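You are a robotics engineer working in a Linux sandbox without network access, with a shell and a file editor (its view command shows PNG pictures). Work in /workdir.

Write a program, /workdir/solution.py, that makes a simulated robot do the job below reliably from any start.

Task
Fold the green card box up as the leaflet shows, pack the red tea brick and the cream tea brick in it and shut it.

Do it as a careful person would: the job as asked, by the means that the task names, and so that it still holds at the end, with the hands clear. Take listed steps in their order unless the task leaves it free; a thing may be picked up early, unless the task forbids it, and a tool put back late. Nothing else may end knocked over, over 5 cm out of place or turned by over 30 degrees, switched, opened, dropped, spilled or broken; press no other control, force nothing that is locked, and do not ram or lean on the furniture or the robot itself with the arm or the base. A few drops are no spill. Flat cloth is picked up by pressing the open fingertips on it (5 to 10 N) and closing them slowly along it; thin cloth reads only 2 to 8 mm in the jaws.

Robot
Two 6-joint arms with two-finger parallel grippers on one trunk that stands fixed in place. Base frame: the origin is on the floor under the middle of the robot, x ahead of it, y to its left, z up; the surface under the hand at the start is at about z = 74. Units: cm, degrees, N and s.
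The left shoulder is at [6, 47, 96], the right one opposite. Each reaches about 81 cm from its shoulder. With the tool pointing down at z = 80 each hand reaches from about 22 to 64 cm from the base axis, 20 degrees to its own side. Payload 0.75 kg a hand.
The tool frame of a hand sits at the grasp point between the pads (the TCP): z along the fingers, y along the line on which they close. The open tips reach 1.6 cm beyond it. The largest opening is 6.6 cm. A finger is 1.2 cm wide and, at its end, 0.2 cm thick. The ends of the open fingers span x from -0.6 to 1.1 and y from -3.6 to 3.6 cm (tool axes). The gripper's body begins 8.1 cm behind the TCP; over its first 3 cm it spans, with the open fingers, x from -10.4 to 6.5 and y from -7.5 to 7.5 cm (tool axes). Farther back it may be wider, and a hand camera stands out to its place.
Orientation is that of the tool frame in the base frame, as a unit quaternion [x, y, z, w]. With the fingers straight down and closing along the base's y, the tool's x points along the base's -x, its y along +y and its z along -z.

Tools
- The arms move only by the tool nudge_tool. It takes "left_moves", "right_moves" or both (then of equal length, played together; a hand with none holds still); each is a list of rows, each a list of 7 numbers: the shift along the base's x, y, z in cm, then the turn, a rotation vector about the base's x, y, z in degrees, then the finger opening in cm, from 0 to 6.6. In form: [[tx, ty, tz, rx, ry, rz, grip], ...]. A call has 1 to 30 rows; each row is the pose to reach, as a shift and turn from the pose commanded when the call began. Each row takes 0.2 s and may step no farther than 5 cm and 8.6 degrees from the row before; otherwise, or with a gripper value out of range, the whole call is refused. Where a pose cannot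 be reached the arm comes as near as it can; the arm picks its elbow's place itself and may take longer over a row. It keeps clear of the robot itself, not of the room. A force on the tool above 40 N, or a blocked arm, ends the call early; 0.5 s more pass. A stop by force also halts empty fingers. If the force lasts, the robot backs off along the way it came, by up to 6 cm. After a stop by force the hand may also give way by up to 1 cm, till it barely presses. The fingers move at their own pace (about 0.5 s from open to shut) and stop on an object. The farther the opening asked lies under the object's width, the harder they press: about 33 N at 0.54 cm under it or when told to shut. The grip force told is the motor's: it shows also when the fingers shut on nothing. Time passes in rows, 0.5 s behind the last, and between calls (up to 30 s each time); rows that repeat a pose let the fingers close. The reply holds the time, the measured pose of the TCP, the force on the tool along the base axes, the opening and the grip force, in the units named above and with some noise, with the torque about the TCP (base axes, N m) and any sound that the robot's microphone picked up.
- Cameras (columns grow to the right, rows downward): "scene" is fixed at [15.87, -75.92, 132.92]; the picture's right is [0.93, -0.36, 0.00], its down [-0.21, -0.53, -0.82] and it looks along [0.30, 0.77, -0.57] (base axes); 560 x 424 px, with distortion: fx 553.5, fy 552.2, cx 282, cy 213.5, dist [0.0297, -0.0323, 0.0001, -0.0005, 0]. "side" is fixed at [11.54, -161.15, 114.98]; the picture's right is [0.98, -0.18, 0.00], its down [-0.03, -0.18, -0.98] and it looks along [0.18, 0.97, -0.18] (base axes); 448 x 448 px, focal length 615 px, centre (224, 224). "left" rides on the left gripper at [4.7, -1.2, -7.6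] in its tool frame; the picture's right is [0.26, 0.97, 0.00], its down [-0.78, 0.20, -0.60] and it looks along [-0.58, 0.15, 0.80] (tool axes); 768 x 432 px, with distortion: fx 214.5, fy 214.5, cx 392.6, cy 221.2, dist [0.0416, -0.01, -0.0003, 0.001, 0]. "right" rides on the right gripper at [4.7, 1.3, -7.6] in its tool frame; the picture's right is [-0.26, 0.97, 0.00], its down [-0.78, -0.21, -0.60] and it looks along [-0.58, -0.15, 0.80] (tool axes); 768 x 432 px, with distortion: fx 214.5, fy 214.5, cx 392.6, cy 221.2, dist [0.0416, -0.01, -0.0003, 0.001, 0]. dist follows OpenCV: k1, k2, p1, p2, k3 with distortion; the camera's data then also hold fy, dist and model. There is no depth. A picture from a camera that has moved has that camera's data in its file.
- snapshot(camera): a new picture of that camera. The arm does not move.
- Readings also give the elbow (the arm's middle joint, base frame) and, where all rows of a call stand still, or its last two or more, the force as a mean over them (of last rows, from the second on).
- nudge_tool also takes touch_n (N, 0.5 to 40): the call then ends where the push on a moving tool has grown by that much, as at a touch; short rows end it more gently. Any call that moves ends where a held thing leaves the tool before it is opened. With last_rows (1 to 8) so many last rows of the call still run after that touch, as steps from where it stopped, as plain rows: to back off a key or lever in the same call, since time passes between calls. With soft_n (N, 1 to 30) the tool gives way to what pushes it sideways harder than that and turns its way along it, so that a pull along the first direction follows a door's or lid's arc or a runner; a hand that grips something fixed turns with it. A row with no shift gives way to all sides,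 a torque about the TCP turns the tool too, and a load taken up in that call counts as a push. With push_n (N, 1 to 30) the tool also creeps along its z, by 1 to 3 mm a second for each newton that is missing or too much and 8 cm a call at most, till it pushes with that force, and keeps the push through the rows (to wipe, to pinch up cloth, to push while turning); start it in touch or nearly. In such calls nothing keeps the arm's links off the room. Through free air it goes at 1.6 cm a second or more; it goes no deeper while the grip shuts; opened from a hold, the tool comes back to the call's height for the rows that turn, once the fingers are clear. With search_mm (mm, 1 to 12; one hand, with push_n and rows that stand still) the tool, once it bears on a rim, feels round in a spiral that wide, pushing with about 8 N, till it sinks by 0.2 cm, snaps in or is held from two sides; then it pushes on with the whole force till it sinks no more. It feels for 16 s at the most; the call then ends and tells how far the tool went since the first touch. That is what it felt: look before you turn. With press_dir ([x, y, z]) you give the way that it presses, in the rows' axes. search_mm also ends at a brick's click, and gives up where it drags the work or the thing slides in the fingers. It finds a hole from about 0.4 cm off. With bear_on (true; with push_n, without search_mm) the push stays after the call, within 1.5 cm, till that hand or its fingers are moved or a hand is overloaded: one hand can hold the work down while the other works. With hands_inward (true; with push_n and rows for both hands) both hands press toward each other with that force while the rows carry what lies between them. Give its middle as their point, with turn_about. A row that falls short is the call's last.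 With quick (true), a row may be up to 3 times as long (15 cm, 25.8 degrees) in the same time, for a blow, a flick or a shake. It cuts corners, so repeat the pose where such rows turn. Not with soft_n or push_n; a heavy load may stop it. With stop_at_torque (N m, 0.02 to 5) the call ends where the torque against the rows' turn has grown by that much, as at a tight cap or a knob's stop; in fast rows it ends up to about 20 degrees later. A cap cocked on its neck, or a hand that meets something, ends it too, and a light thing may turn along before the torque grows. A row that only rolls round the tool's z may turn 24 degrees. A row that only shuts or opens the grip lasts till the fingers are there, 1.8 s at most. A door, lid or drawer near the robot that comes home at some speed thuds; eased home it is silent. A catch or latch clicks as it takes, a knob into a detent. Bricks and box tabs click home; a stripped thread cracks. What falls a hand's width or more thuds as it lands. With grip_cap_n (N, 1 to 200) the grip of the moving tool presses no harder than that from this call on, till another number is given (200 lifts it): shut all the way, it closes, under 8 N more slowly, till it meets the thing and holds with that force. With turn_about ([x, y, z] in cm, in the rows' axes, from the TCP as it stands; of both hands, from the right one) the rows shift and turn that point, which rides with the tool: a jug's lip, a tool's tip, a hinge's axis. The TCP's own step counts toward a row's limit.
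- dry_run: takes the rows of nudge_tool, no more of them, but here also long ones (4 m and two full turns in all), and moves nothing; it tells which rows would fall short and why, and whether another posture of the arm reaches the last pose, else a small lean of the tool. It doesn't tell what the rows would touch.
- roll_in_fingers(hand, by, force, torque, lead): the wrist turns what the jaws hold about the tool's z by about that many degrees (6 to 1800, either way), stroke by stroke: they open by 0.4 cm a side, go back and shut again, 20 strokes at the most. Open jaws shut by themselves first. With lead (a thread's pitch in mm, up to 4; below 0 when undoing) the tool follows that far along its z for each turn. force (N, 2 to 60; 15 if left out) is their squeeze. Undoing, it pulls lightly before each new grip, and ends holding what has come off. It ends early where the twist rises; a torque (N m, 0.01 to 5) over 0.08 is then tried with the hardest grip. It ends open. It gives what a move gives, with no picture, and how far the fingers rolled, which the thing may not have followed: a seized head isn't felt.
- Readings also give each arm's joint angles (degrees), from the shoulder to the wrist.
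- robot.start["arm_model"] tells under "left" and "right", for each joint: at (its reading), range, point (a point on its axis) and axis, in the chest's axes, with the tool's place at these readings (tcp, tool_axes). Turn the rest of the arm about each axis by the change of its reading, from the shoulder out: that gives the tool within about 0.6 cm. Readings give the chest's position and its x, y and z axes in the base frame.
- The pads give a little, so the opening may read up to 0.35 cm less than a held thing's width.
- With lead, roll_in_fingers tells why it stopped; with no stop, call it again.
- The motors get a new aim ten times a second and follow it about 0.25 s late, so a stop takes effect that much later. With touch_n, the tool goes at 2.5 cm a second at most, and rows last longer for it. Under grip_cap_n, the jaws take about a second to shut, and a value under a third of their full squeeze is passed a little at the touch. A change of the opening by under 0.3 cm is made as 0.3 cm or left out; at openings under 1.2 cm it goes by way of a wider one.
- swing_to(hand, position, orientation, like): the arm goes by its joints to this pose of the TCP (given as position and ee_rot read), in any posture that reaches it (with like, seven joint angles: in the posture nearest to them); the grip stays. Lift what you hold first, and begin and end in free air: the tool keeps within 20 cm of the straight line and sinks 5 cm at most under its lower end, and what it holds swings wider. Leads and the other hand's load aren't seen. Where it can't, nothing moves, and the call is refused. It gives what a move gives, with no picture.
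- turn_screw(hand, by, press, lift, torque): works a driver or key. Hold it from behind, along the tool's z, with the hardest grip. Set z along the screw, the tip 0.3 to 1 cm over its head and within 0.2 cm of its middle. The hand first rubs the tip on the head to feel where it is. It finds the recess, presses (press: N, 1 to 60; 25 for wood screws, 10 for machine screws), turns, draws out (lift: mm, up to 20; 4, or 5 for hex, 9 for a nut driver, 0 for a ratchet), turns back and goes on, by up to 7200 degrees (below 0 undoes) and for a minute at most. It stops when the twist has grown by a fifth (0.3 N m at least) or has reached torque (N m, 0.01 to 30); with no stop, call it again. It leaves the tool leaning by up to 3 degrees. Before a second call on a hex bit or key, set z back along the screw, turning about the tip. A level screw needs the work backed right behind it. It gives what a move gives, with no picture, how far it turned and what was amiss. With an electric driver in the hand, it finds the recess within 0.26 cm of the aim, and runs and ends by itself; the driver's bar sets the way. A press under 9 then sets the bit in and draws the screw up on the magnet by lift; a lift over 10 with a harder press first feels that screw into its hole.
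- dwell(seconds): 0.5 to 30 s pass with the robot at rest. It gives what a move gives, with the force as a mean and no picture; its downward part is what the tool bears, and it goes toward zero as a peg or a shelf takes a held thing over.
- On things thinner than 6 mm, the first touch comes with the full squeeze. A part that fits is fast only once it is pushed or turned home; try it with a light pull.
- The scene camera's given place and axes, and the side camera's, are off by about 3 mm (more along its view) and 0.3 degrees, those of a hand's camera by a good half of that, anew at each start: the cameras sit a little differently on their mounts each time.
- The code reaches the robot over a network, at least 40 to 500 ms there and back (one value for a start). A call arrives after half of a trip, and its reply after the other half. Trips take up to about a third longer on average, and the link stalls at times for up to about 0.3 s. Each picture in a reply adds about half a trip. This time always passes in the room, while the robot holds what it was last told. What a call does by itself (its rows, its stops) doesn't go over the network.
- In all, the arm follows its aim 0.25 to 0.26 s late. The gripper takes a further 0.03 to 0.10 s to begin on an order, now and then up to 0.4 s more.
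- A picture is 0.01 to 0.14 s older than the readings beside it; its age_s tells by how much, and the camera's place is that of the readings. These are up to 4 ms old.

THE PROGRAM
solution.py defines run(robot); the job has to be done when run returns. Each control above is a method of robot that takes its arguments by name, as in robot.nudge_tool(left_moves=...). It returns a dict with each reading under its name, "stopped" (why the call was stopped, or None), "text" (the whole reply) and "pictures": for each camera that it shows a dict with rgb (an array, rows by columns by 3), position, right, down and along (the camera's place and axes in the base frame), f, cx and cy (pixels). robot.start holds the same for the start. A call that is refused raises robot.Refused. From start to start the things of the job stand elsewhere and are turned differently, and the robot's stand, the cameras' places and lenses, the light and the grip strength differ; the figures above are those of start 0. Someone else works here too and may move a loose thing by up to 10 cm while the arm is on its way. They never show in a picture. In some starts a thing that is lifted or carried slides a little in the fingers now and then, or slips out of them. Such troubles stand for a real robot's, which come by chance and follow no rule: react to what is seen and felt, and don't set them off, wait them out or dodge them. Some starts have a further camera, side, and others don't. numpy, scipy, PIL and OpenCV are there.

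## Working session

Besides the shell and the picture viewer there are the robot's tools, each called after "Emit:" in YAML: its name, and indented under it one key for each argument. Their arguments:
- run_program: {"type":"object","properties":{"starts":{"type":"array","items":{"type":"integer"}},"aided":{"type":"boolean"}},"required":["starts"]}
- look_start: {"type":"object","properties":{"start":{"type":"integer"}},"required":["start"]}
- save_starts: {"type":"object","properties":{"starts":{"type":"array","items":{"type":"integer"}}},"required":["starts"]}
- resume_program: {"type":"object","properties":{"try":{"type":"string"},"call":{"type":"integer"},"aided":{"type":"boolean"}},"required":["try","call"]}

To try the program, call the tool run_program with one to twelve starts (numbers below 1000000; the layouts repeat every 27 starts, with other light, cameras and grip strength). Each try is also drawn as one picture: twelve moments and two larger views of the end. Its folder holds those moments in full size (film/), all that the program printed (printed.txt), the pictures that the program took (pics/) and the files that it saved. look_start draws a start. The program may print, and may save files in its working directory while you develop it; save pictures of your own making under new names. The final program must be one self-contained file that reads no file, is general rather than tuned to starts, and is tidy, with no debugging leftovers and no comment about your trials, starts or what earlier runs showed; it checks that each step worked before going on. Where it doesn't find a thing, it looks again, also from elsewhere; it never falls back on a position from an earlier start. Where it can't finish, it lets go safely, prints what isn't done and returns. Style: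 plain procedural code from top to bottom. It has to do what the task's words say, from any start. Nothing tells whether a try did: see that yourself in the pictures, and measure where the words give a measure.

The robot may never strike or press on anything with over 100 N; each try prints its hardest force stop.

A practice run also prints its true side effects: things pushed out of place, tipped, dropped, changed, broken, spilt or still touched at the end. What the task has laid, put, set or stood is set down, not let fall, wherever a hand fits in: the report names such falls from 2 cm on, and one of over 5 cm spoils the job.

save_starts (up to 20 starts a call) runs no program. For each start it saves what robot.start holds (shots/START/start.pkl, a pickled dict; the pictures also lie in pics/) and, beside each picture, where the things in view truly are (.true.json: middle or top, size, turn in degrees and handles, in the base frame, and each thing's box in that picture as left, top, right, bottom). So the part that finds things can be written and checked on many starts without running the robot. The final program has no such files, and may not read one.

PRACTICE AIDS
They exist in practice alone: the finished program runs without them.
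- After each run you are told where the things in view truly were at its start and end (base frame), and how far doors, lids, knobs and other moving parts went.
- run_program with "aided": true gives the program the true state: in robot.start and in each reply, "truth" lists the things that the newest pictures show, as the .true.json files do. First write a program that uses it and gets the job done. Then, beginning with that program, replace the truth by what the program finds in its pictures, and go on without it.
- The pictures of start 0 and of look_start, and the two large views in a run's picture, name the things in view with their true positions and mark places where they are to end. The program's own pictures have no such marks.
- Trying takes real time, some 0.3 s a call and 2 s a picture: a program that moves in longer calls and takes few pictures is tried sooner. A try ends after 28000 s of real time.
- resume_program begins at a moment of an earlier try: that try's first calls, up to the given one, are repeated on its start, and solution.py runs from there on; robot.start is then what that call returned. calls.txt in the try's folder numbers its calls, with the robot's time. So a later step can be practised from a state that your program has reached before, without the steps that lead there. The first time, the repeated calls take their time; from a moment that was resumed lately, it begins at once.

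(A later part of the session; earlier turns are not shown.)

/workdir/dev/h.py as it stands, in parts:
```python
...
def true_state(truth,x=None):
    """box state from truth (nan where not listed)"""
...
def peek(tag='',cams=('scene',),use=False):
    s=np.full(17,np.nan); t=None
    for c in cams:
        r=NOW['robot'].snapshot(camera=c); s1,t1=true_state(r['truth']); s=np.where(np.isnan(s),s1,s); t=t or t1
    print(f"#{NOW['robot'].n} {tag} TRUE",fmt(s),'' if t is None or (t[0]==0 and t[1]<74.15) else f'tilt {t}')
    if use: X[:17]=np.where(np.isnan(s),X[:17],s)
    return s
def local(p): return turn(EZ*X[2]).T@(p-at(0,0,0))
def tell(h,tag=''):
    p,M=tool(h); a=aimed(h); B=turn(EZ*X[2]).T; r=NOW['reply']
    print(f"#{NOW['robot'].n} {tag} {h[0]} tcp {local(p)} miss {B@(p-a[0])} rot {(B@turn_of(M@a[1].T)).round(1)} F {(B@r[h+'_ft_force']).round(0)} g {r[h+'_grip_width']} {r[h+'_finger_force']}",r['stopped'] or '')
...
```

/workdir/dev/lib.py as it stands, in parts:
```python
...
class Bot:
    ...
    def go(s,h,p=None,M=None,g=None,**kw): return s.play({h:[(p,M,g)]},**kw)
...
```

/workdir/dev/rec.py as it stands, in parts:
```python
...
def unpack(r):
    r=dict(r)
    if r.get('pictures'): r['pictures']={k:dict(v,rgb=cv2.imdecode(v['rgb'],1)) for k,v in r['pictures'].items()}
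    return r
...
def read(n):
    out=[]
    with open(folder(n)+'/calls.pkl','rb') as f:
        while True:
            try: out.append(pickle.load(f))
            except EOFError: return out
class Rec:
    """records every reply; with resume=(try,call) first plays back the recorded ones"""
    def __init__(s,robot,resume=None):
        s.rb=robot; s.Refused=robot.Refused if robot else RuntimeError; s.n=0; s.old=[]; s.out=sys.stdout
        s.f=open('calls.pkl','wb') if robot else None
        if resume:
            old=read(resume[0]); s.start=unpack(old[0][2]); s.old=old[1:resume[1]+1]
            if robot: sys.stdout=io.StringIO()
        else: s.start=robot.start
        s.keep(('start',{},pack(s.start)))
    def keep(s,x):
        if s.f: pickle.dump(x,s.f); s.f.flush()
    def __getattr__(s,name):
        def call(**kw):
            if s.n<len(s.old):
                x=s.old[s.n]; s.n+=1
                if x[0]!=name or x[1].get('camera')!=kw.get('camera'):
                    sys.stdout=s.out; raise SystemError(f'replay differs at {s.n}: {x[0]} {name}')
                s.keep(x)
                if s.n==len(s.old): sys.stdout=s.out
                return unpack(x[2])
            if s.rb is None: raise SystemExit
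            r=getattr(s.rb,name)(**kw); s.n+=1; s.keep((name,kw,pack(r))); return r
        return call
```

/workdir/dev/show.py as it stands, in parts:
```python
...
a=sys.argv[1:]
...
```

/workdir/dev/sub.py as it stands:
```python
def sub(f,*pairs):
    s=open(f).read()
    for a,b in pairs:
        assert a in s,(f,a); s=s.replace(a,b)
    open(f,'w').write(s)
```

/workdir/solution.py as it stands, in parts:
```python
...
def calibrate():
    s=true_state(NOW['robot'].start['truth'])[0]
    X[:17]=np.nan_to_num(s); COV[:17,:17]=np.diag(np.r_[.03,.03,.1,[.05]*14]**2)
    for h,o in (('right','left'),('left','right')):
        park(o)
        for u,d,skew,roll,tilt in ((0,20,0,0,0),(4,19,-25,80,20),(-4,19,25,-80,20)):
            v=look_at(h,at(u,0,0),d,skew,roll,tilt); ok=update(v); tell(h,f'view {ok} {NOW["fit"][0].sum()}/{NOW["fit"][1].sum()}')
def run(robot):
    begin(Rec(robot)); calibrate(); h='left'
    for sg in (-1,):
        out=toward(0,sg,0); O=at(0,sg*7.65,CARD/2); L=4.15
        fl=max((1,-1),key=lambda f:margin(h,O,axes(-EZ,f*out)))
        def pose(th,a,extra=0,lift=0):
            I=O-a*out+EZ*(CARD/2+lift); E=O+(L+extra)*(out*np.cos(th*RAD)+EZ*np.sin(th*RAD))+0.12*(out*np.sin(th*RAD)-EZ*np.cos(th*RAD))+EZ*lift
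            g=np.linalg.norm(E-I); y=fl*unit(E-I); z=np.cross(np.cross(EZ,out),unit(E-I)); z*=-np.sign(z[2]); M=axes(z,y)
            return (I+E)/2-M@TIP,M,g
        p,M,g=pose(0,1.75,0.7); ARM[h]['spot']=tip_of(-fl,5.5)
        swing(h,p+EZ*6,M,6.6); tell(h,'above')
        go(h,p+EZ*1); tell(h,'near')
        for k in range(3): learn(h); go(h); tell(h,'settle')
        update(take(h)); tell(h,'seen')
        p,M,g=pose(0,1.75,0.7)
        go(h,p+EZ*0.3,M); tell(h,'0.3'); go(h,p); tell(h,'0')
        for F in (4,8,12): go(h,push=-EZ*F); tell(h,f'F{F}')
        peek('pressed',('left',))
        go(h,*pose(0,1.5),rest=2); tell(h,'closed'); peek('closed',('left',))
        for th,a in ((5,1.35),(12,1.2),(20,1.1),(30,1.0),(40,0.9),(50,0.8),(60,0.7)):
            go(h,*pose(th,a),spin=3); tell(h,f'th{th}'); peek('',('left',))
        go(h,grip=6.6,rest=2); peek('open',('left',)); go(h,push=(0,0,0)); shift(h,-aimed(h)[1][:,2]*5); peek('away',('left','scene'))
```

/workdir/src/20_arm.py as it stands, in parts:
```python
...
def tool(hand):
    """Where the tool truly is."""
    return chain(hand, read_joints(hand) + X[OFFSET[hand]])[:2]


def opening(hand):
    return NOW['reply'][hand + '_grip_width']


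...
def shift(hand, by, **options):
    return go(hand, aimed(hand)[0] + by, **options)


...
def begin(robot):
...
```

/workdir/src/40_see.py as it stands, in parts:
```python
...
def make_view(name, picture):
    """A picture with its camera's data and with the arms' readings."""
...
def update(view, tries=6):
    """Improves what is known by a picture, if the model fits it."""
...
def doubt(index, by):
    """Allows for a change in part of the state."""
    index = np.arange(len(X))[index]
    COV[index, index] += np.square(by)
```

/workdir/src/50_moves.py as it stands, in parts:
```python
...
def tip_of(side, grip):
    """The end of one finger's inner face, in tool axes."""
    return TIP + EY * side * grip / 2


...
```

Emit:
run_program:
  starts: [20]
  aided: true

```text
start 20: the program ran to its end; ended at 92 s after 51 calls; force stops 0; side effects: brick box is still touched; picture: runs/012_start20/film.png
truly, at the start (base frame, cm): green card box middle [40.9, 8.6, 74.1], turned 14.0 degrees; tea brick middle [40.4, -22.4, 74.8], turned -54.0 degrees; green card box inside top [40.9, 8.8, 74.3], turned 14.0 degrees; tea brick middle [54.5, -25.3, 74.8], turned -113.0 degrees; green card box inner wall middle [44.2, -4.7, 74.1], turned to 0.0 degrees (shut 90.0, open 0.0); green card box left side middle [31.5, 6.4, 74.1], turned to 0.0 degrees (shut 90.0, open 0.0); green card box left front ear middle [33.7, -2.5, 74.1], turned to -0.0 degrees (shut 90.0, open 0.0); green card box wall top middle [43.6, -2.4, 74.1], turned to -0.0 degrees (shut 90.0, open 0.0); green card box left back ear middle [29.4, 15.0, 74.1], turned to 0.0 degrees (shut 90.0, open 0.0); green card box front wall middle [43.1, -0.1, 74.1], turned to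 -0.0 degrees (shut 90.0, open 0.0); green card box back wall middle [38.8, 17.4, 74.1], turned to -0.0 degrees (shut 90.0, open 0.0); green card box left lid wing middle [28.3, 23.8, 74.1], turned to 0.0 degrees (shut 90.0, open 0.0); green card box right front ear middle [52.5, 2.1, 74.1], turned to -0.0 degrees (shut 90.0, open 0.0); green card box lid middle [36.8, 25.6, 74.1], turned to 0.0 degrees (shut 90.0, open 0.0); green card box right side middle [50.4, 10.9, 74.1], turned to 0.0 degrees (shut 90.0, open 0.0); green card box right back ear middle [48.3, 19.6, 74.1], turned to 0.0 degrees (shut 90.0, open 0.0)
truly, at the end (base frame, cm): green card box middle [44.4, 9.8, 77.5], turned 17.0 degrees; tea brick middle [40.4, -22.4, 74.8], turned -54.0 degrees; green card box inside top [44.3, 10.0, 77.7], turned 17.0 degrees; tea brick middle [54.5, -25.3, 74.8], turned -113.0 degrees; green card box left side middle [35.3, 7.1, 75.5], turned to 0.4 degrees (shut 90.0, open 0.0); green card box left front ear middle [37.9, -1.7, 75.6], turned to 0.0 degrees (shut 90.0, open 0.0); green card box left back ear middle [32.8, 15.6, 75.4], turned to 1.3 degrees (shut 90.0, open 0.0); green card box front wall middle [46.9, 1.2, 77.7], turned to 0.0 degrees (shut 90.0, open 0.0); green card box back wall middle [41.9, 18.4, 77.4], turned to -0.6 degrees (shut 90.0, open 0.0); green card box wall top middle [47.6, -1.1, 77.7], turned to -0.0 degrees (shut 90.0, open 0.0); green card box inner wall middle [48.3, -3.3, 77.8], turned to -0.0 degrees (shut 90.0, open 0.0); green card box right side middle [53.5, 12.5, 79.6], turned to 0.0 degrees (shut 90.0, open 0.0); green card box left lid wing middle [31.3, 24.3, 75.2], turned to 0.1 degrees (shut 90.0, open 0.0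); green card box right front ear middle [56.1, 3.8, 79.8], turned to 0.0 degrees (shut 90.0, open 0.0); green card box right back ear middle [50.9, 21.1, 79.5], turned to 1.3 degrees (shut 90.0, open 0.0); green card box lid middle [39.5, 26.5, 77.1], turned to -0.0 degrees (shut 90.0, open 0.0)
truly, parts that move: green card box inner wall turns from 90 (shut) to 0 (open) degrees: 0 at the start, 0 to 0 on the way, -0 at the end; green card box left side turns from 90 (shut) to 0 (open) degrees: 0 at the start, 0 to 5.7 on the way, 0.4 at the end; green card box left front ear turns from 90 (shut) to 0 (open) degrees: -0 at the start, -0 to -0 on the way, 0 at the end; green card box wall top turns from 90 (shut) to 0 (open) degrees: -0 at the start, -0 to -0 on the way, -0 at the end; green card box left back ear turns from 90 (shut) to 0 (open) degrees: 0 at the start, 0 to 1.3 on the way, 1.3 at the end; green card box front wall turns from 90 (shut) to 0 (open) degrees: -0 at the start, -0 to -0 on the way, 0 at the end; green card box back wall turns from 90 (shut) to 0 (open) degrees: -0 at the start, -0.6 to 1.4 on the way, -0.6 at the end; green card box left lid wing turns from 90 (shut) to 0 (open) degrees: 0 at the start, 0 to 0.1 on the way, 0.1 at the end
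6. -1.  1.] g 6.59 0.0 
#19 near l tcp [ 0.27 -9.36  2.54] miss [-0.08 -0.1  -0.15] rot [-0.1  0.4  0.1] F [0. 0. 0.] g 6.59 0.2 
#20 settle l tcp [ 0.32 -9.31  2.6 ] miss [-0.03 -0.05 -0.09] rot [ 0.1 -0.1 -0.1] F [ 4.  1. -2.] g 6.59 0.1 
#21 settle l tcp [ 0.36 -9.24  2.75] miss [0.01 0.02 0.06] rot [ 0.  -0.2 -0.1] F [ 1.  1. -2.] g 6.59 0.0 
#22 settle l tcp [ 0.36 -9.14  2.8 ] miss [0.01 0.12 0.1 ] rot [-0.1  0.1  0.2] F [-4. -2.  1.] g 6.59 0.0 
#23 seen l tcp [ 0.37 -9.14  2.78] miss [0.01 0.12 0.1 ] rot [-0.1  0.1  0.2] F [-4. -2.  1.] g 6.59 0.0 
#24 0.3 l tcp [ 0.4  -9.04  2.08] miss [0.05 0.22 0.09] rot [0.2 0.1 0.5] F [-1. -1.  1.] g 6.59 0.0 
#25 0 l tcp [ 0.29 -9.06  1.85] miss [-0.06  0.2   0.16] rot [0.1 0.3 0.5] F [-7. -2.  7.] g 6.59 0.0 
#26 F4 l tcp [ 0.3  -9.04  1.86] miss [-0.05  0.22  0.17] rot [-0.   0.2  0.7] F [-1. -1. 12.] g 6.59 0.1 
#27 F8 l tcp [ 0.31 -9.03  1.88] miss [-0.04  0.23  0.19] rot [-0.3  0.1  1. ] F [-2. -0. 17.] g 6.59 0.1 
#28 F12 l tcp [ 0.33 -9.02  1.88] miss [-0.03  0.25  0.19] rot [-0.4  0.   1.1] F [-3. -0. 21.] g 6.59 0.1 
#29 pressed TRUE (40.94,8.62,-76.3) flap=nan w+=nan 
#30 closed l tcp [ 0.33 -8.89  1.89] miss [-0.03  0.15  0.2 ] rot [-0.8 -0.2  1.3] F [-5. -1. 19.] g 5.97 9.2 
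#31 closed TRUE (40.80,8.60,-76.4) flap=nan w+=nan 
#32 th5 l tcp [ 0.35 -8.77  2.08] miss [-0.    0.25  0.21] rot [-0.7  0.2  1.3] F [-4. -1. 20.] g 5.93 12.4 
#33  TRUE (40.80,8.60,-76.4) flap=nan w+=nan s-=6 
#34 th12 l tcp [ 0.38 -8.54  2.27] miss [0.02 0.37 0.15] rot [ 0.1 -0.   0.3] F [-6. -1. 17.] g 5.3 0.1 
#35  TRUE (40.90,8.60,-76.4) flap=nan w+=nan 
#36 th20 l tcp [ 0.35 -8.33  2.53] miss [-0.01  0.39  0.17] rot [ 1.1  0.1 -0.4] F [-5. -3. 16.] g 5.26 0.1 
#37  TRUE (40.90,8.60,-76.4) flap=nan w+=nan 
#38 th30 l tcp [ 0.34 -7.87  2.75] miss [-0.01  0.54  0.12] rot [ 2.3  0.3 -1.5] F [-6. -4. 18.] g 4.84 0.1 
#39  TRUE (40.90,8.60,-76.4) flap=nan w+=nan 
#40 th40 l tcp [ 0.35 -7.49  2.98] miss [-0.01  0.55  0.15] rot [ 3.1  0.6 -2.4] F [-6. -6. 21.] g 4.8 0.1 
#41  TRUE (40.90,8.60,-76.4) flap=nan w+=nan 
#42 th50 l tcp [ 0.36 -7.11  3.16] miss [0.   0.53 0.21] rot [ 4.8  0.5 -2.6] F [-3. -6. 21.] g 4.76 0.0 
#43  TRUE (40.90,8.60,-76.4) flap=nan w+=nan 
#44 th60 l tcp [ 0.37 -6.47  3.12] miss [0.02 0.73 0.14] rot [ 5.6  0.5 -2.9] F [-1. -4. 23.] g 4.21 0.0 
#45  TRUE (40.90,8.60,-76.4) flap=nan w+=nan 
#47 open TRUE (40.94,8.54,-76.5) flap=nan w+=nan 
#51 away TRUE (44.42,9.84,-73.5) flap=nan w+=nan tilt (11, 77.4)
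```

```bash
cd /workdir; python dev/show.py 12 left,scene 29 33 35 45 47 50 51 -s 0.8 -c 2; head -30 runs/012_start20/printed.txt
```

```text
[29, 33, 35, 45, 47, 50, 51]
#3 view True 175/230 r tcp [ 4.3  -4.84  8.9 ] miss [ 0.19  0.   -0.08] rot [ 0.  -0.1 -0.2] F [ 7. -7.  1.] g 6.59 0.3 
#5 view True 104/210 r tcp [-0.75 -5.39  7.65] miss [ 0.13  0.06 -0.3 ] rot [-0.4 -0.1  0.1] F [-8.  7. -2.] g 6.59 0.1 
#8 view True 153/226 r tcp [2.71 4.36 7.88] miss [-0.13  0.07  0.14] rot [ 0.4 -0.1  0.1] F [0. 1. 0.] g 6.59 0.1 
#12 view True 195/233 l tcp [-5.72 -3.35  8.89] miss [-0.15  0.04 -0.16] rot [ 0.1  0.1 -0.2] F [-5. -2.  1.] g 6.59 0.0 
#14 view True 184/222 l tcp [0.11 6.06 7.71] miss [ 0.03 -0.02 -0.17] rot [ 0.1  0.  -0.2] F [-4. -3.  0.] g 6.59 0.0 
#17 view True 171/240 l tcp [-0.71 -6.49  7.67] miss [ 0.04  0.16 -0.12] rot [-0.1  0.2  0.1] F [ 4.  2. -2.] g 6.59 0.1 
#18 above l tcp [ 0.35 -9.32  7.56] miss [ 0.   -0.06 -0.13] rot [0.1 0.2 0.1] F [-6. -1.  1.] g 6.59 0.0 
#19 near l tcp [ 0.27 -9.36  2.54] miss [-0.08 -0.1  -0.15] rot [-0.1  0.4  0.1] F [0. 0. 0.] g 6.59 0.2 
#20 settle l tcp [ 0.32 -9.31  2.6 ] miss [-0.03 -0.05 -0.09] rot [ 0.1 -0.1 -0.1] F [ 4.  1. -2.] g 6.59 0.1 
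#21 settle l tcp [ 0.36 -9.24  2.75] miss [0.01 0.02 0.06] rot [ 0.  -0.2 -0.1] F [ 1.  1. -2.] g 6.59 0.0 
#22 settle l tcp [ 0.36 -9.14  2.8 ] miss [0.01 0.12 0.1 ] rot [-0.1  0.1  0.2] F [-4. -2.  1.] g 6.59 0.0 
#23 seen l tcp [ 0.37 -9.14  2.78] miss [0.01 0.12 0.1 ] rot [-0.1  0.1  0.2] F [-4. -2.  1.] g 6.59 0.0 
#24 0.3 l tcp [ 0.4  -9.04  2.08] miss [0.05 0.22 0.09] rot [0.2 0.1 0.5] F [-1. -1.  1.] g 6.59 0.0 
#25 0 l tcp [ 0.29 -9.06  1.85] miss [-0.06  0.2   0.16] rot [0.1 0.3 0.5] F [-7. -2.  7.] g 6.59 0.0 
#26 F4 l tcp [ 0.3  -9.04  1.86] miss [-0.05  0.22  0.17] rot [-0.   0.2  0.7] F [-1. -1. 12.] g 6.59 0.1 
#27 F8 l tcp [ 0.31 -9.03  1.88] miss [-0.04  0.23  0.19] rot [-0.3  0.1  1. ] F [-2. -0. 17.] g 6.59 0.1 
#28 F12 l tcp [ 0.33 -9.02  1.88] miss [-0.03  0.25  0.19] rot [-0.4  0.   1.1] F [-3. -0. 21.] g 6.59 0.1 
#29 pressed TRUE (40.94,8.62,-76.3) flap=nan w+=nan 
#30 closed l tcp [ 0.33 -8.89  1.89] miss [-0.03  0.15  0.2 ] rot [-0.8 -0.2  1.3] F [-5. -1. 19.] g 5.97 9.2 
#31 closed TRUE (40.80,8.60,-76.4) flap=nan w+=nan 
#32 th5 l tcp [ 0.35 -8.77  2.08] miss [-0.    0.25  0.21] rot [-0.7  0.2  1.3] F [-4. -1. 20.] g 5.93 12.4 
#33  TRUE (40.80,8.60,-76.4) flap=nan w+=nan s-=6 
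#34 th12 l tcp [ 0.38 -8.54  2.27] miss [0.02 0.37 0.15] rot [ 0.1 -0.   0.3] F [-6. -1. 17.] g 5.3 0.1 
#35  TRUE (40.90,8.60,-76.4) flap=nan w+=nan 
#36 th20 l tcp [ 0.35 -8.33  2.53] miss [-0.01  0.39  0.17] rot [ 1.1  0.1 -0.4] F [-5. -3. 16.] g 5.26 0.1 
#37  TRUE (40.90,8.60,-76.4) flap=nan w+=nan 
#38 th30 l tcp [ 0.34 -7.87  2.75] miss [-0.01  0.54  0.12] rot [ 2.3  0.3 -1.5] F [-6. -4. 18.] g 4.84 0.1 
#39  TRUE (40.90,8.60,-76.4) flap=nan w+=nan 
#40 th40 l tcp [ 0.35 -7.49  2.98] miss [-0.01  0.55  0.15] rot [ 3.1  0.6 -2.4] F [-6. -6. 21.] g 4.8 0.1 
#41  TRUE (40.90,8.60,-76.4) flap=nan w+=nan 
```

View /workdir/v.png

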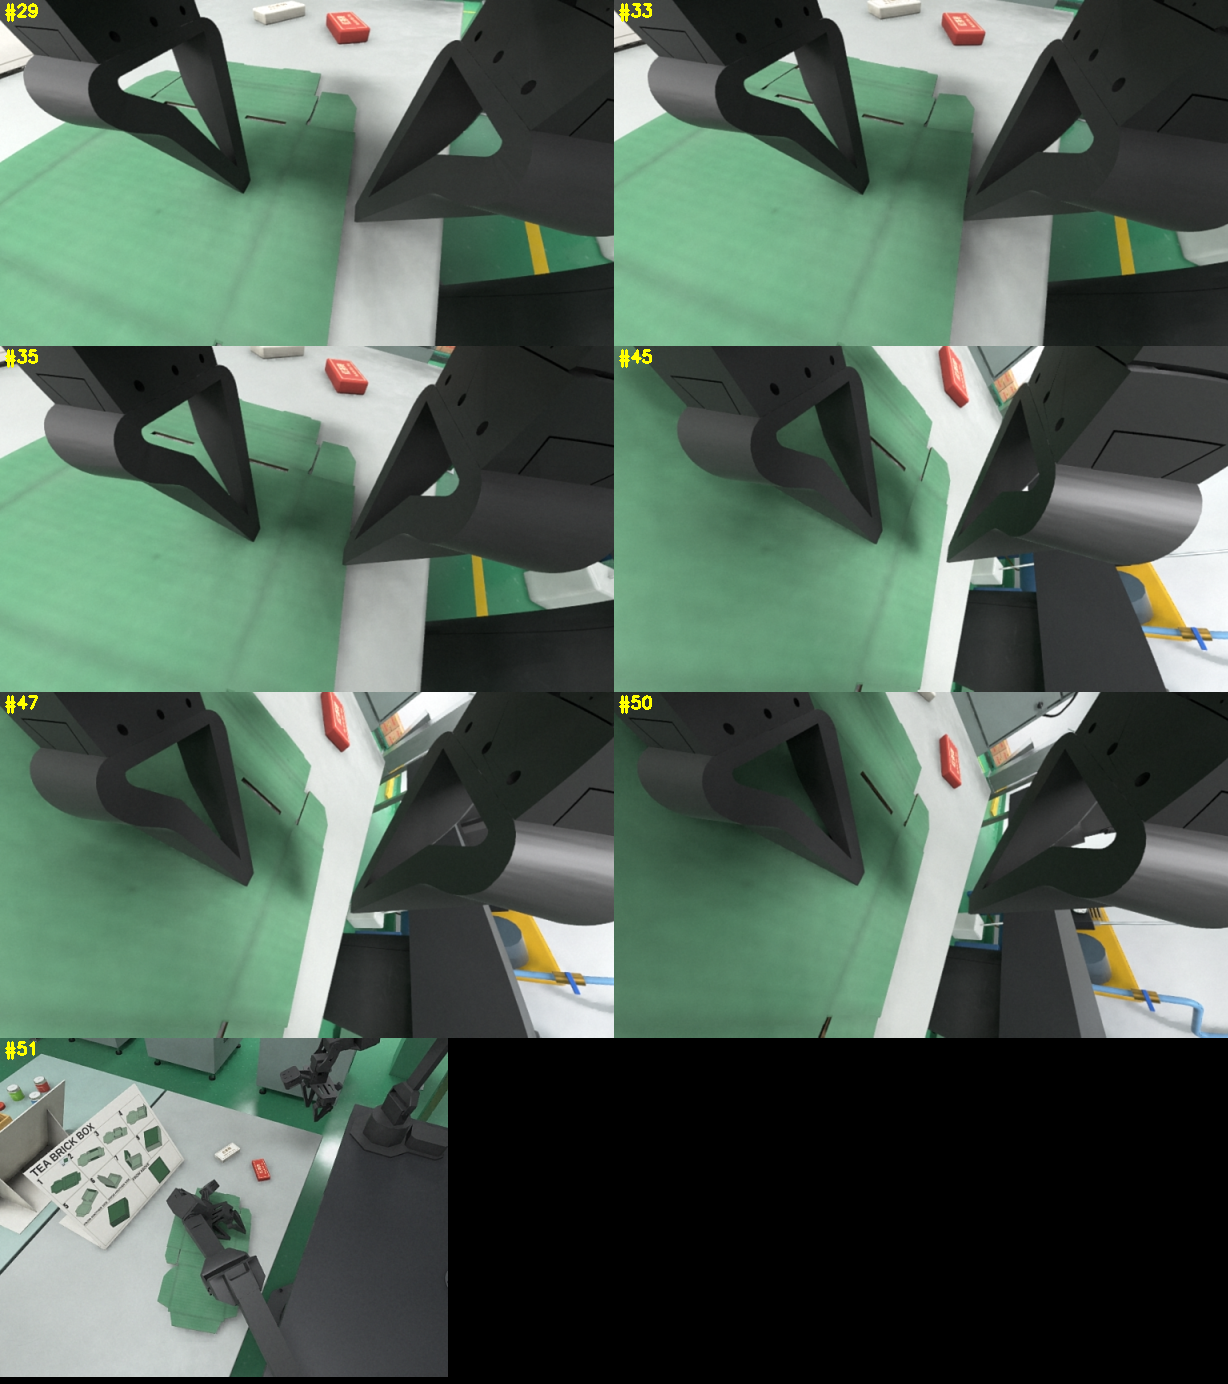

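```bash
cd /workdir/dev; cat > t2.py <<'E'
from h import *
class Fake: pass
C=read(12); rb=Fake(); rb.start=unpack(C[0][2]); begin(rb); NOW['robot']=rb
s=true_state(rb.start['truth'])[0]; X[:17]=np.nan_to_num(s); COV[:17,:17]=np.diag(np.r_[.03,.03,.1,[.05]*14]**2)
for n,(name,kw,r) in enumerate(C[1:],1):
    if name!='snapshot': NOW['reply']=r; continue
    h=kw['camera']
    if h=='scene': continue
    v=make_view(h,unpack(r)['pictures'][h])
    if n<=23: update(v); continue
    s=true_state(r['truth'])[0]; X[:17]=np.nan_to_num(s); C0=COV.copy(); X0=X.copy()
    g=opening(h); p,M=tool(h); a=[local(p+M@tip_of(k,g)) for k in (1,-1)]
    doubt(OFFSET[h],1.0); update(v); p,M=tool(h); b=[local(p+M@tip_of(k,g)) for k in (1,-1)]
    print(n,'read',a[0],a[1],'cam',b[0],b[1],'dq',X[OFFSET[h]]-X0[OFFSET[h]],NOW['fit'][0].sum(),NOW['fit'][1].sum(),M@EZ)
    X[:]=X0; COV[:]=C0
E
python t2.py; cd ..; python dev/show.py 12 left 29 31 33 35 47 50 -s 3 -c 3 -r 280,170,470,300
```

```text
29 read [-0.11 -5.66  0.43] [  0.01 -12.25   0.23] cam [ 0.04 -5.73  0.36] [  0.18 -12.32   0.19] dq [-0.03  0.33 -0.54 -0.34  0.32 -0.01] 126 140 [ 0.02  0.01 -1.  ]
31 read [-0.09 -5.71  0.43] [  0.05 -11.67   0.25] cam [ 0.03 -5.75  0.37] [  0.19 -11.71   0.21] dq [-0.    0.29 -0.49 -0.26  0.31  0.07] 113 131 [ 0.03  0.01 -1.  ]
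33 read [-0.07 -5.7   0.44] [  0.07 -11.63   0.63] cam [ 0.06 -5.74  0.36] [  0.21 -11.66   0.57] dq [-0.03  0.31 -0.46 -0.17  0.22  0.  ] 104 126 [-0.03 -0.01 -1.  ]
35 read [-0.01 -6.02  0.43] [  0.02 -11.29   1.03] cam [-0.04 -6.01  0.54] [ -0.02 -11.27   1.14] dq [-0.01  0.12 -0.47  0.18  0.81  0.01] 106 115 [-0.11 -0.02 -0.99]
37 read [-0.01 -6.01  0.47] [ -0.05 -11.16   1.56] cam [-0.07 -5.97  0.57] [ -0.12 -11.11   1.67] dq [ 0.04  0.11 -0.42  0.19  0.74  0.07] 108 114 [-0.21 -0.04 -0.98]
39 read [ 0.01 -6.03  0.49] [ -0.1  -10.59   2.09] cam [-0.05 -6.03  0.55] [ -0.17 -10.59   2.16] dq [ 0.04  0.07 -0.23  0.04  0.47  0.08] 105 109 [-0.33 -0.06 -0.94]
41 read [ 0.   -6.    0.51] [ -0.15 -10.26   2.71] cam [ 0.  -6.   0.5] [ -0.15 -10.26   2.72] dq [ 0.02  0.14 -0.23 -0.03  0.27  0.04] 108 115 [-0.46 -0.08 -0.89]
43 read [ 0.   -5.98  0.53] [-0.14 -9.87  3.26] cam [ 0.03 -6.    0.51] [-0.12 -9.89  3.25] dq [-0.03  0.16 -0.26 -0.01  0.22  0.02] 112 123 [-0.57 -0.1  -0.82]
45 read [-0.01 -5.96  0.54] [-0.12 -8.98  3.47] cam [ 0.02 -5.96  0.51] [-0.1  -8.98  3.44] dq [-0.03  0.16 -0.25 -0.    0.12 -0.03] 101 122 [-0.69 -0.12 -0.72]
47 read [-0.06 -5.87  0.52] [ -0.19 -10.22   4.93] cam [ 0.02 -5.94  0.52] [ -0.1  -10.29   4.93] dq [-0.11  0.13 -0.25 -0.05  0.09 -0.22] 109 128 [-0.7  -0.11 -0.7 ]
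50 read [ 0.03 -5.9   2.61] [ -0.16 -10.18   7.62] cam [ 0.03 -5.9   2.61] [ -0.16 -10.18   7.62] dq [0. 0. 0. 0. 0. 0.] 51 136 [-0.74 -0.18 -0.65]
[29, 31, 33, 35, 47, 50]
```

View /workdir/v.png

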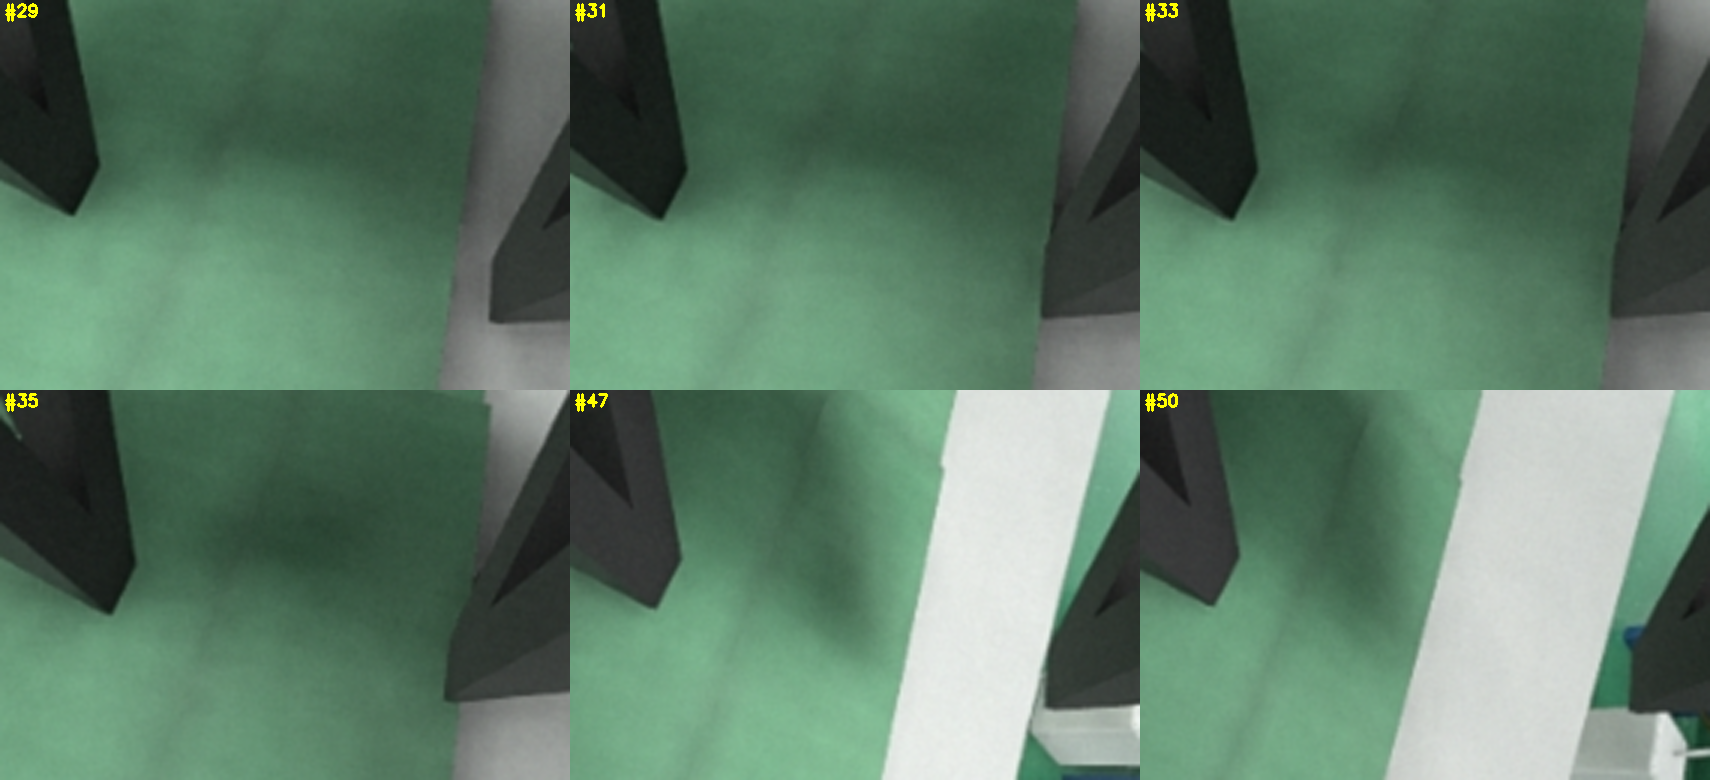

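```bash
cd /workdir; ls runs/012_start20/film runs/012_start20/pics | head -50; python - <<'E'
import cv2
im=cv2.imread('runs/012_start20/film.png'); print(im.shape)
E
tail -12 runs/012_start20/calls.txt | cut -c1-400
```

```text
runs/012_start20/film:
00_0s.png
01_9s.png
02_29s.png
03_38s.png
04_45s.png
05_52s.png
06_63s.png
07_68s.png
08_74s.png
09_81s.png
10_92s.png
11_92s.png

runs/012_start20/pics:
000_left.json
000_left.png
000_right.json
000_right.png
000_scene.json
000_scene.png
000_side.json
000_side.png
004_right.json
004_right.png
006_right.json
006_right.png
010_right.json
010_right.png
015_left.json
015_left.png
018_left.json
018_left.png
022_left.json
022_left.png
030_left.json
030_left.png
037_left.json
037_left.png
039_left.json
039_left.png
042_left.json
042_left.png
044_left.json
044_left.png
046_left.json
046_left.png
049_left.json
049_left.png
051_left.json
(1000, 1280, 3)
40 76.2 s nudge_tool
41 76.6 s snapshot
42 78.5 s nudge_tool
43 78.8 s snapshot
44 80.8 s nudge_tool
45 81.1 s snapshot
46 87.4 s nudge_tool
47 87.7 s snapshot
48 89.1 s nudge_tool
49 90.9 s nudge_tool
50 91.2 s snapshot
51 91.6 s snapshot
```

View /workdir/runs/012_start20/film.png

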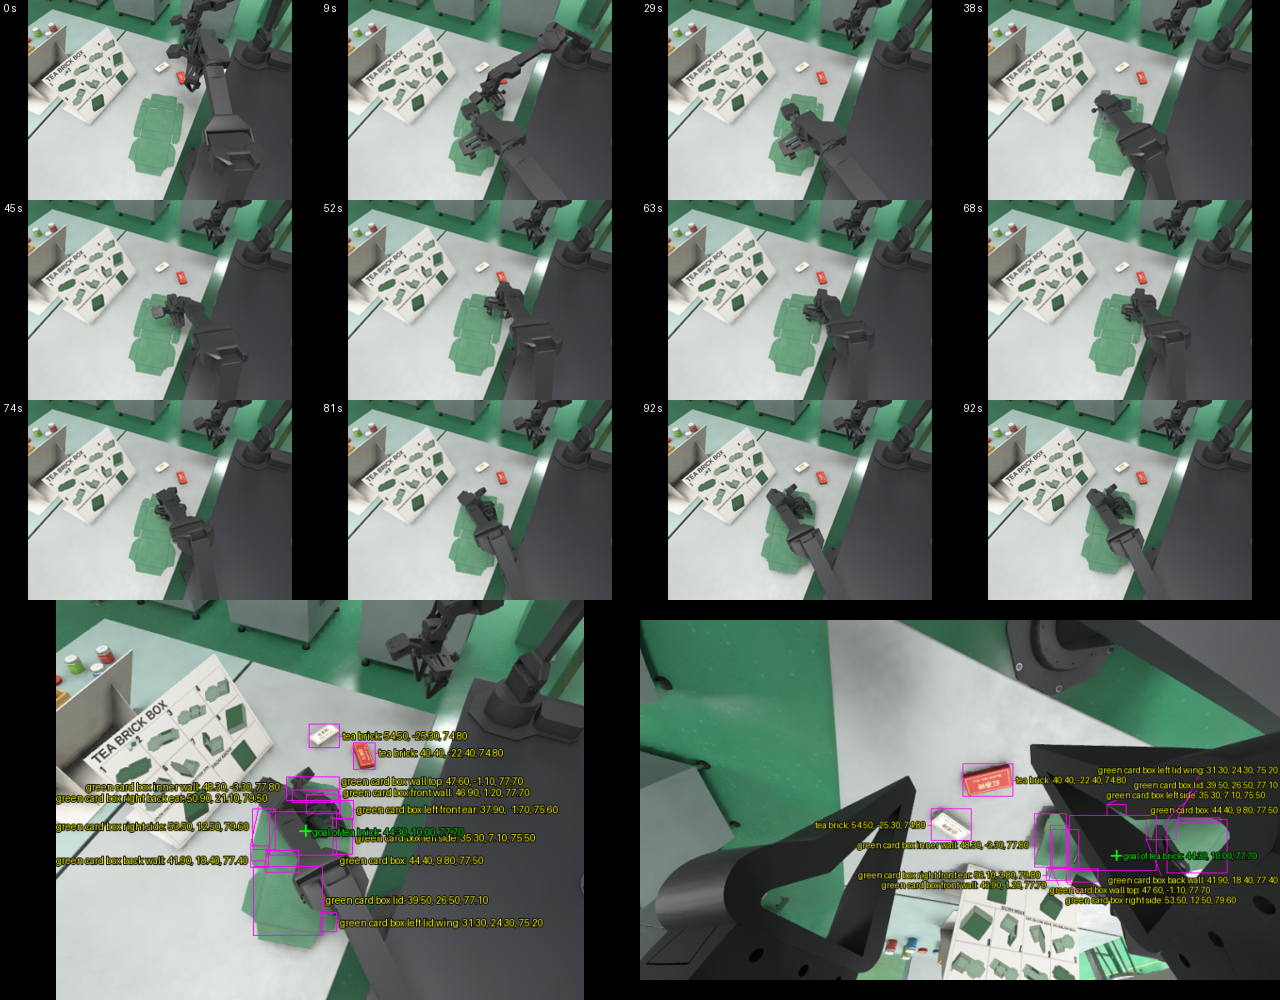

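```bash
cd /workdir; python - <<'E'
import sys; sys.path.insert(0,'dev')
from sub import sub
sub('dev/rec.py',("def __init__(s,robot,resume=None):","def __init__(s,robot,resume=None,branch=False):\n        s.branch=branch"),
("            if s.rb is None: raise SystemExit","            if s.branch: s.branch=False; raise Branch\n            if s.rb is None: raise SystemExit"),
("class Rec:","class Branch(BaseException): pass\nclass Rec:"))
E
cat >> dev/h.py <<'E'
import copy
from rec import Branch
_send=send
def send(*a,**k):
    r=_send(*a,**k); NOW['armcopy']=copy.deepcopy(ARM); return r
def replay(robot,fn,run,call):
    """runs fn on the recorded replies of an earlier try up to a call, then returns"""
    begin(Rec(robot,(run,call),branch=True))
    try: fn()
    except Branch:
        for h in HANDS: ARM[h].update(NOW['armcopy'][h])
    NOW['robot'].branch=False
E
python - <<'E'
s=open('/workdir/solution.py').read()
s=s.replace("def run(robot):\n    begin(Rec(robot)); calibrate()","def old():\n    calibrate()")
s+='''def run(robot):
    replay(robot,old,12,45); h='left'
    go(h,push=(0,0,0)); tell(h); peek('',('left',))
    shift(h,EZ*2); tell(h); peek('',('left',))
    shift(h,EZ*2); tell(h); peek('',('left','side'))
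'''
open('/workdir/solution.py','w').write(s)
E
```

```text
(no output)
```

Emit:
resume_program:
  try: "runs/012_start20"
  call: 45
  aided: true

```text
start 20: the program ran to its end; ended at 88 s after 7 calls; force stops 0; side effects: brick box is still touched; picture: runs/013_start20/film.png
truly, at the start (base frame, cm): green card box middle [40.9, 8.6, 74.1], turned 14.0 degrees; tea brick middle [40.4, -22.4, 74.8], turned -54.0 degrees; green card box inside top [40.9, 8.8, 74.3], turned 14.0 degrees; tea brick middle [54.5, -25.3, 74.8], turned -113.0 degrees; green card box inner wall middle [44.2, -4.7, 74.1], turned to 0.0 degrees (shut 90.0, open 0.0); green card box left side middle [31.5, 6.4, 74.1], turned to 0.0 degrees (shut 90.0, open 0.0); green card box left front ear middle [33.7, -2.5, 74.1], turned to -0.0 degrees (shut 90.0, open 0.0); green card box wall top middle [43.6, -2.4, 74.1], turned to -0.0 degrees (shut 90.0, open 0.0); green card box left back ear middle [29.4, 15.0, 74.1], turned to 0.0 degrees (shut 90.0, open 0.0); green card box front wall middle [43.1, -0.1, 74.1], turned to -0.0 degrees (shut 90.0, open 0.0); green card box back wall middle [38.8, 17.4, 74.1], turned to -0.0 degrees (shut 90.0, open 0.0); green card box left lid wing middle [28.3, 23.8, 74.1], turned to 0.0 degrees (shut 90.0, open 0.0); green card box right front ear middle [52.5, 2.1, 74.1], turned to -0.0 degrees (shut 90.0, open 0.0); green card box lid middle [36.8, 25.6, 74.1], turned to 0.0 degrees (shut 90.0, open 0.0); green card box right side middle [50.4, 10.9, 74.1], turned to 0.0 degrees (shut 90.0, open 0.0); green card box right back ear middle [48.3, 19.6, 74.1], turned to 0.0 degrees (shut 90.0, open 0.0)
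truly, at the end (base frame, cm): green card box middle [40.2, 8.8, 78.7], turned 16.0 degrees; tea brick middle [40.4, -22.4, 74.8], turned -54.0 degrees; green card box inside top [40.1, 9.0, 78.8], turned 16.0 degrees; tea brick middle [54.5, -25.3, 74.8], turned -113.0 degrees; green card box left side middle [31.0, 6.2, 77.0], turned to 1.3 degrees (shut 90.0, open 0.0); green card box left front ear middle [33.6, -2.6, 77.1], turned to 0.0 degrees (shut 90.0, open 0.0); green card box left back ear middle [28.5, 14.7, 76.9], turned to 1.4 degrees (shut 90.0, open 0.0); green card box front wall middle [42.7, 0.2, 78.8], turned to 0.0 degrees (shut 90.0, open 0.0); green card box back wall middle [37.6, 17.5, 78.6], turned to -0.5 degrees (shut 90.0, open 0.0); green card box wall top middle [43.3, -2.1, 78.8], turned to -0.0 degrees (shut 90.0, open 0.0); green card box inner wall middle [44.0, -4.3, 78.9], turned to -0.0 degrees (shut 90.0, open 0.0); green card box right side middle [49.3, 11.5, 80.5], turned to 0.0 degrees (shut 90.0, open 0.0); green card box right front ear middle [51.9, 2.8, 80.6], turned to 0.0 degrees (shut 90.0, open 0.0); green card box right back ear middle [46.8, 20.1, 80.4], turned to 0.3 degrees (shut 90.0, open 0.0); green card box left lid wing middle [27.0, 23.4, 76.8], turned to 0.4 degrees (shut 90.0, open 0.0); green card box lid middle [35.3, 25.6, 78.4], turned to 0.1 degrees (shut 90.0, open 0.0)
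truly, parts that move: green card box inner wall turns from 90 (shut) to 0 (open) degrees: 0 at the start, 0 to 0 on the way, -0 at the end; green card box left side turns from 90 (shut) to 0 (open) degrees: 0 at the start, 0 to 5.7 on the way, 1.3 at the end; green card box left front ear turns from 90 (shut) to 0 (open) degrees: -0 at the start, -0 to -0 on the way, 0 at the end; green card box wall top turns from 90 (shut) to 0 (open) degrees: -0 at the start, -0 to -0 on the way, -0 at the end; green card box left back ear turns from 90 (shut) to 0 (open) degrees: 0 at the start, 0 to 1.6 on the way, 1.4 at the end; green card box front wall turns from 90 (shut) to 0 (open) degrees: -0 at the start, -0 to -0 on the way, 0 at the end; green card box back wall turns from 90 (shut) to 0 (open) degrees: -0 at the start, -0.5 to 1.1 on the way, -0.5 at the end; green card box left lid wing turns from 90 (shut) to 0 (open) degrees: 0 at the start, 0 to 0.4 on the way, 0.4 at the end
#45  TRUE (40.90,8.60,-76.4) flap=nan w+=nan 
#46  l tcp [ 0.69 -6.52  3.86] miss [0.34 0.68 0.89] rot [ 1.3 -0.8  0.2] F [-0. -1. -0.] g 4.45 0.1 
#47  TRUE (40.72,8.44,-73.6) flap=nan w+=nan be-=2 tilt (5, 75.3)
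#48  l tcp [ 0.1  -6.95  4.69] miss [-0.25  0.26 -0.28] rot [0.2 0.7 0.1] F [ 5.  3. -4.] g 4.45 0.3 
#49  TRUE (40.04,8.94,-73.6) flap=nan w+=nan tilt (10, 76.7)
#50  l tcp [ 0.24 -6.88  6.66] miss [-0.11  0.33 -0.32] rot [ 0.4  0.4 -0. ] F [ 7.  5. -4.] g 4.45 0.5 
#52  TRUE (40.16,8.84,-73.6) flap=nan w+=nan tilt (11, 78.7)
```

```bash
cd /workdir; python dev/show.py 13 left,side 51 52 -s 1.5 -c 2; sed -i 's/old,12,45/old,12,39/' solution.py
```

```text
[51, 52]
```

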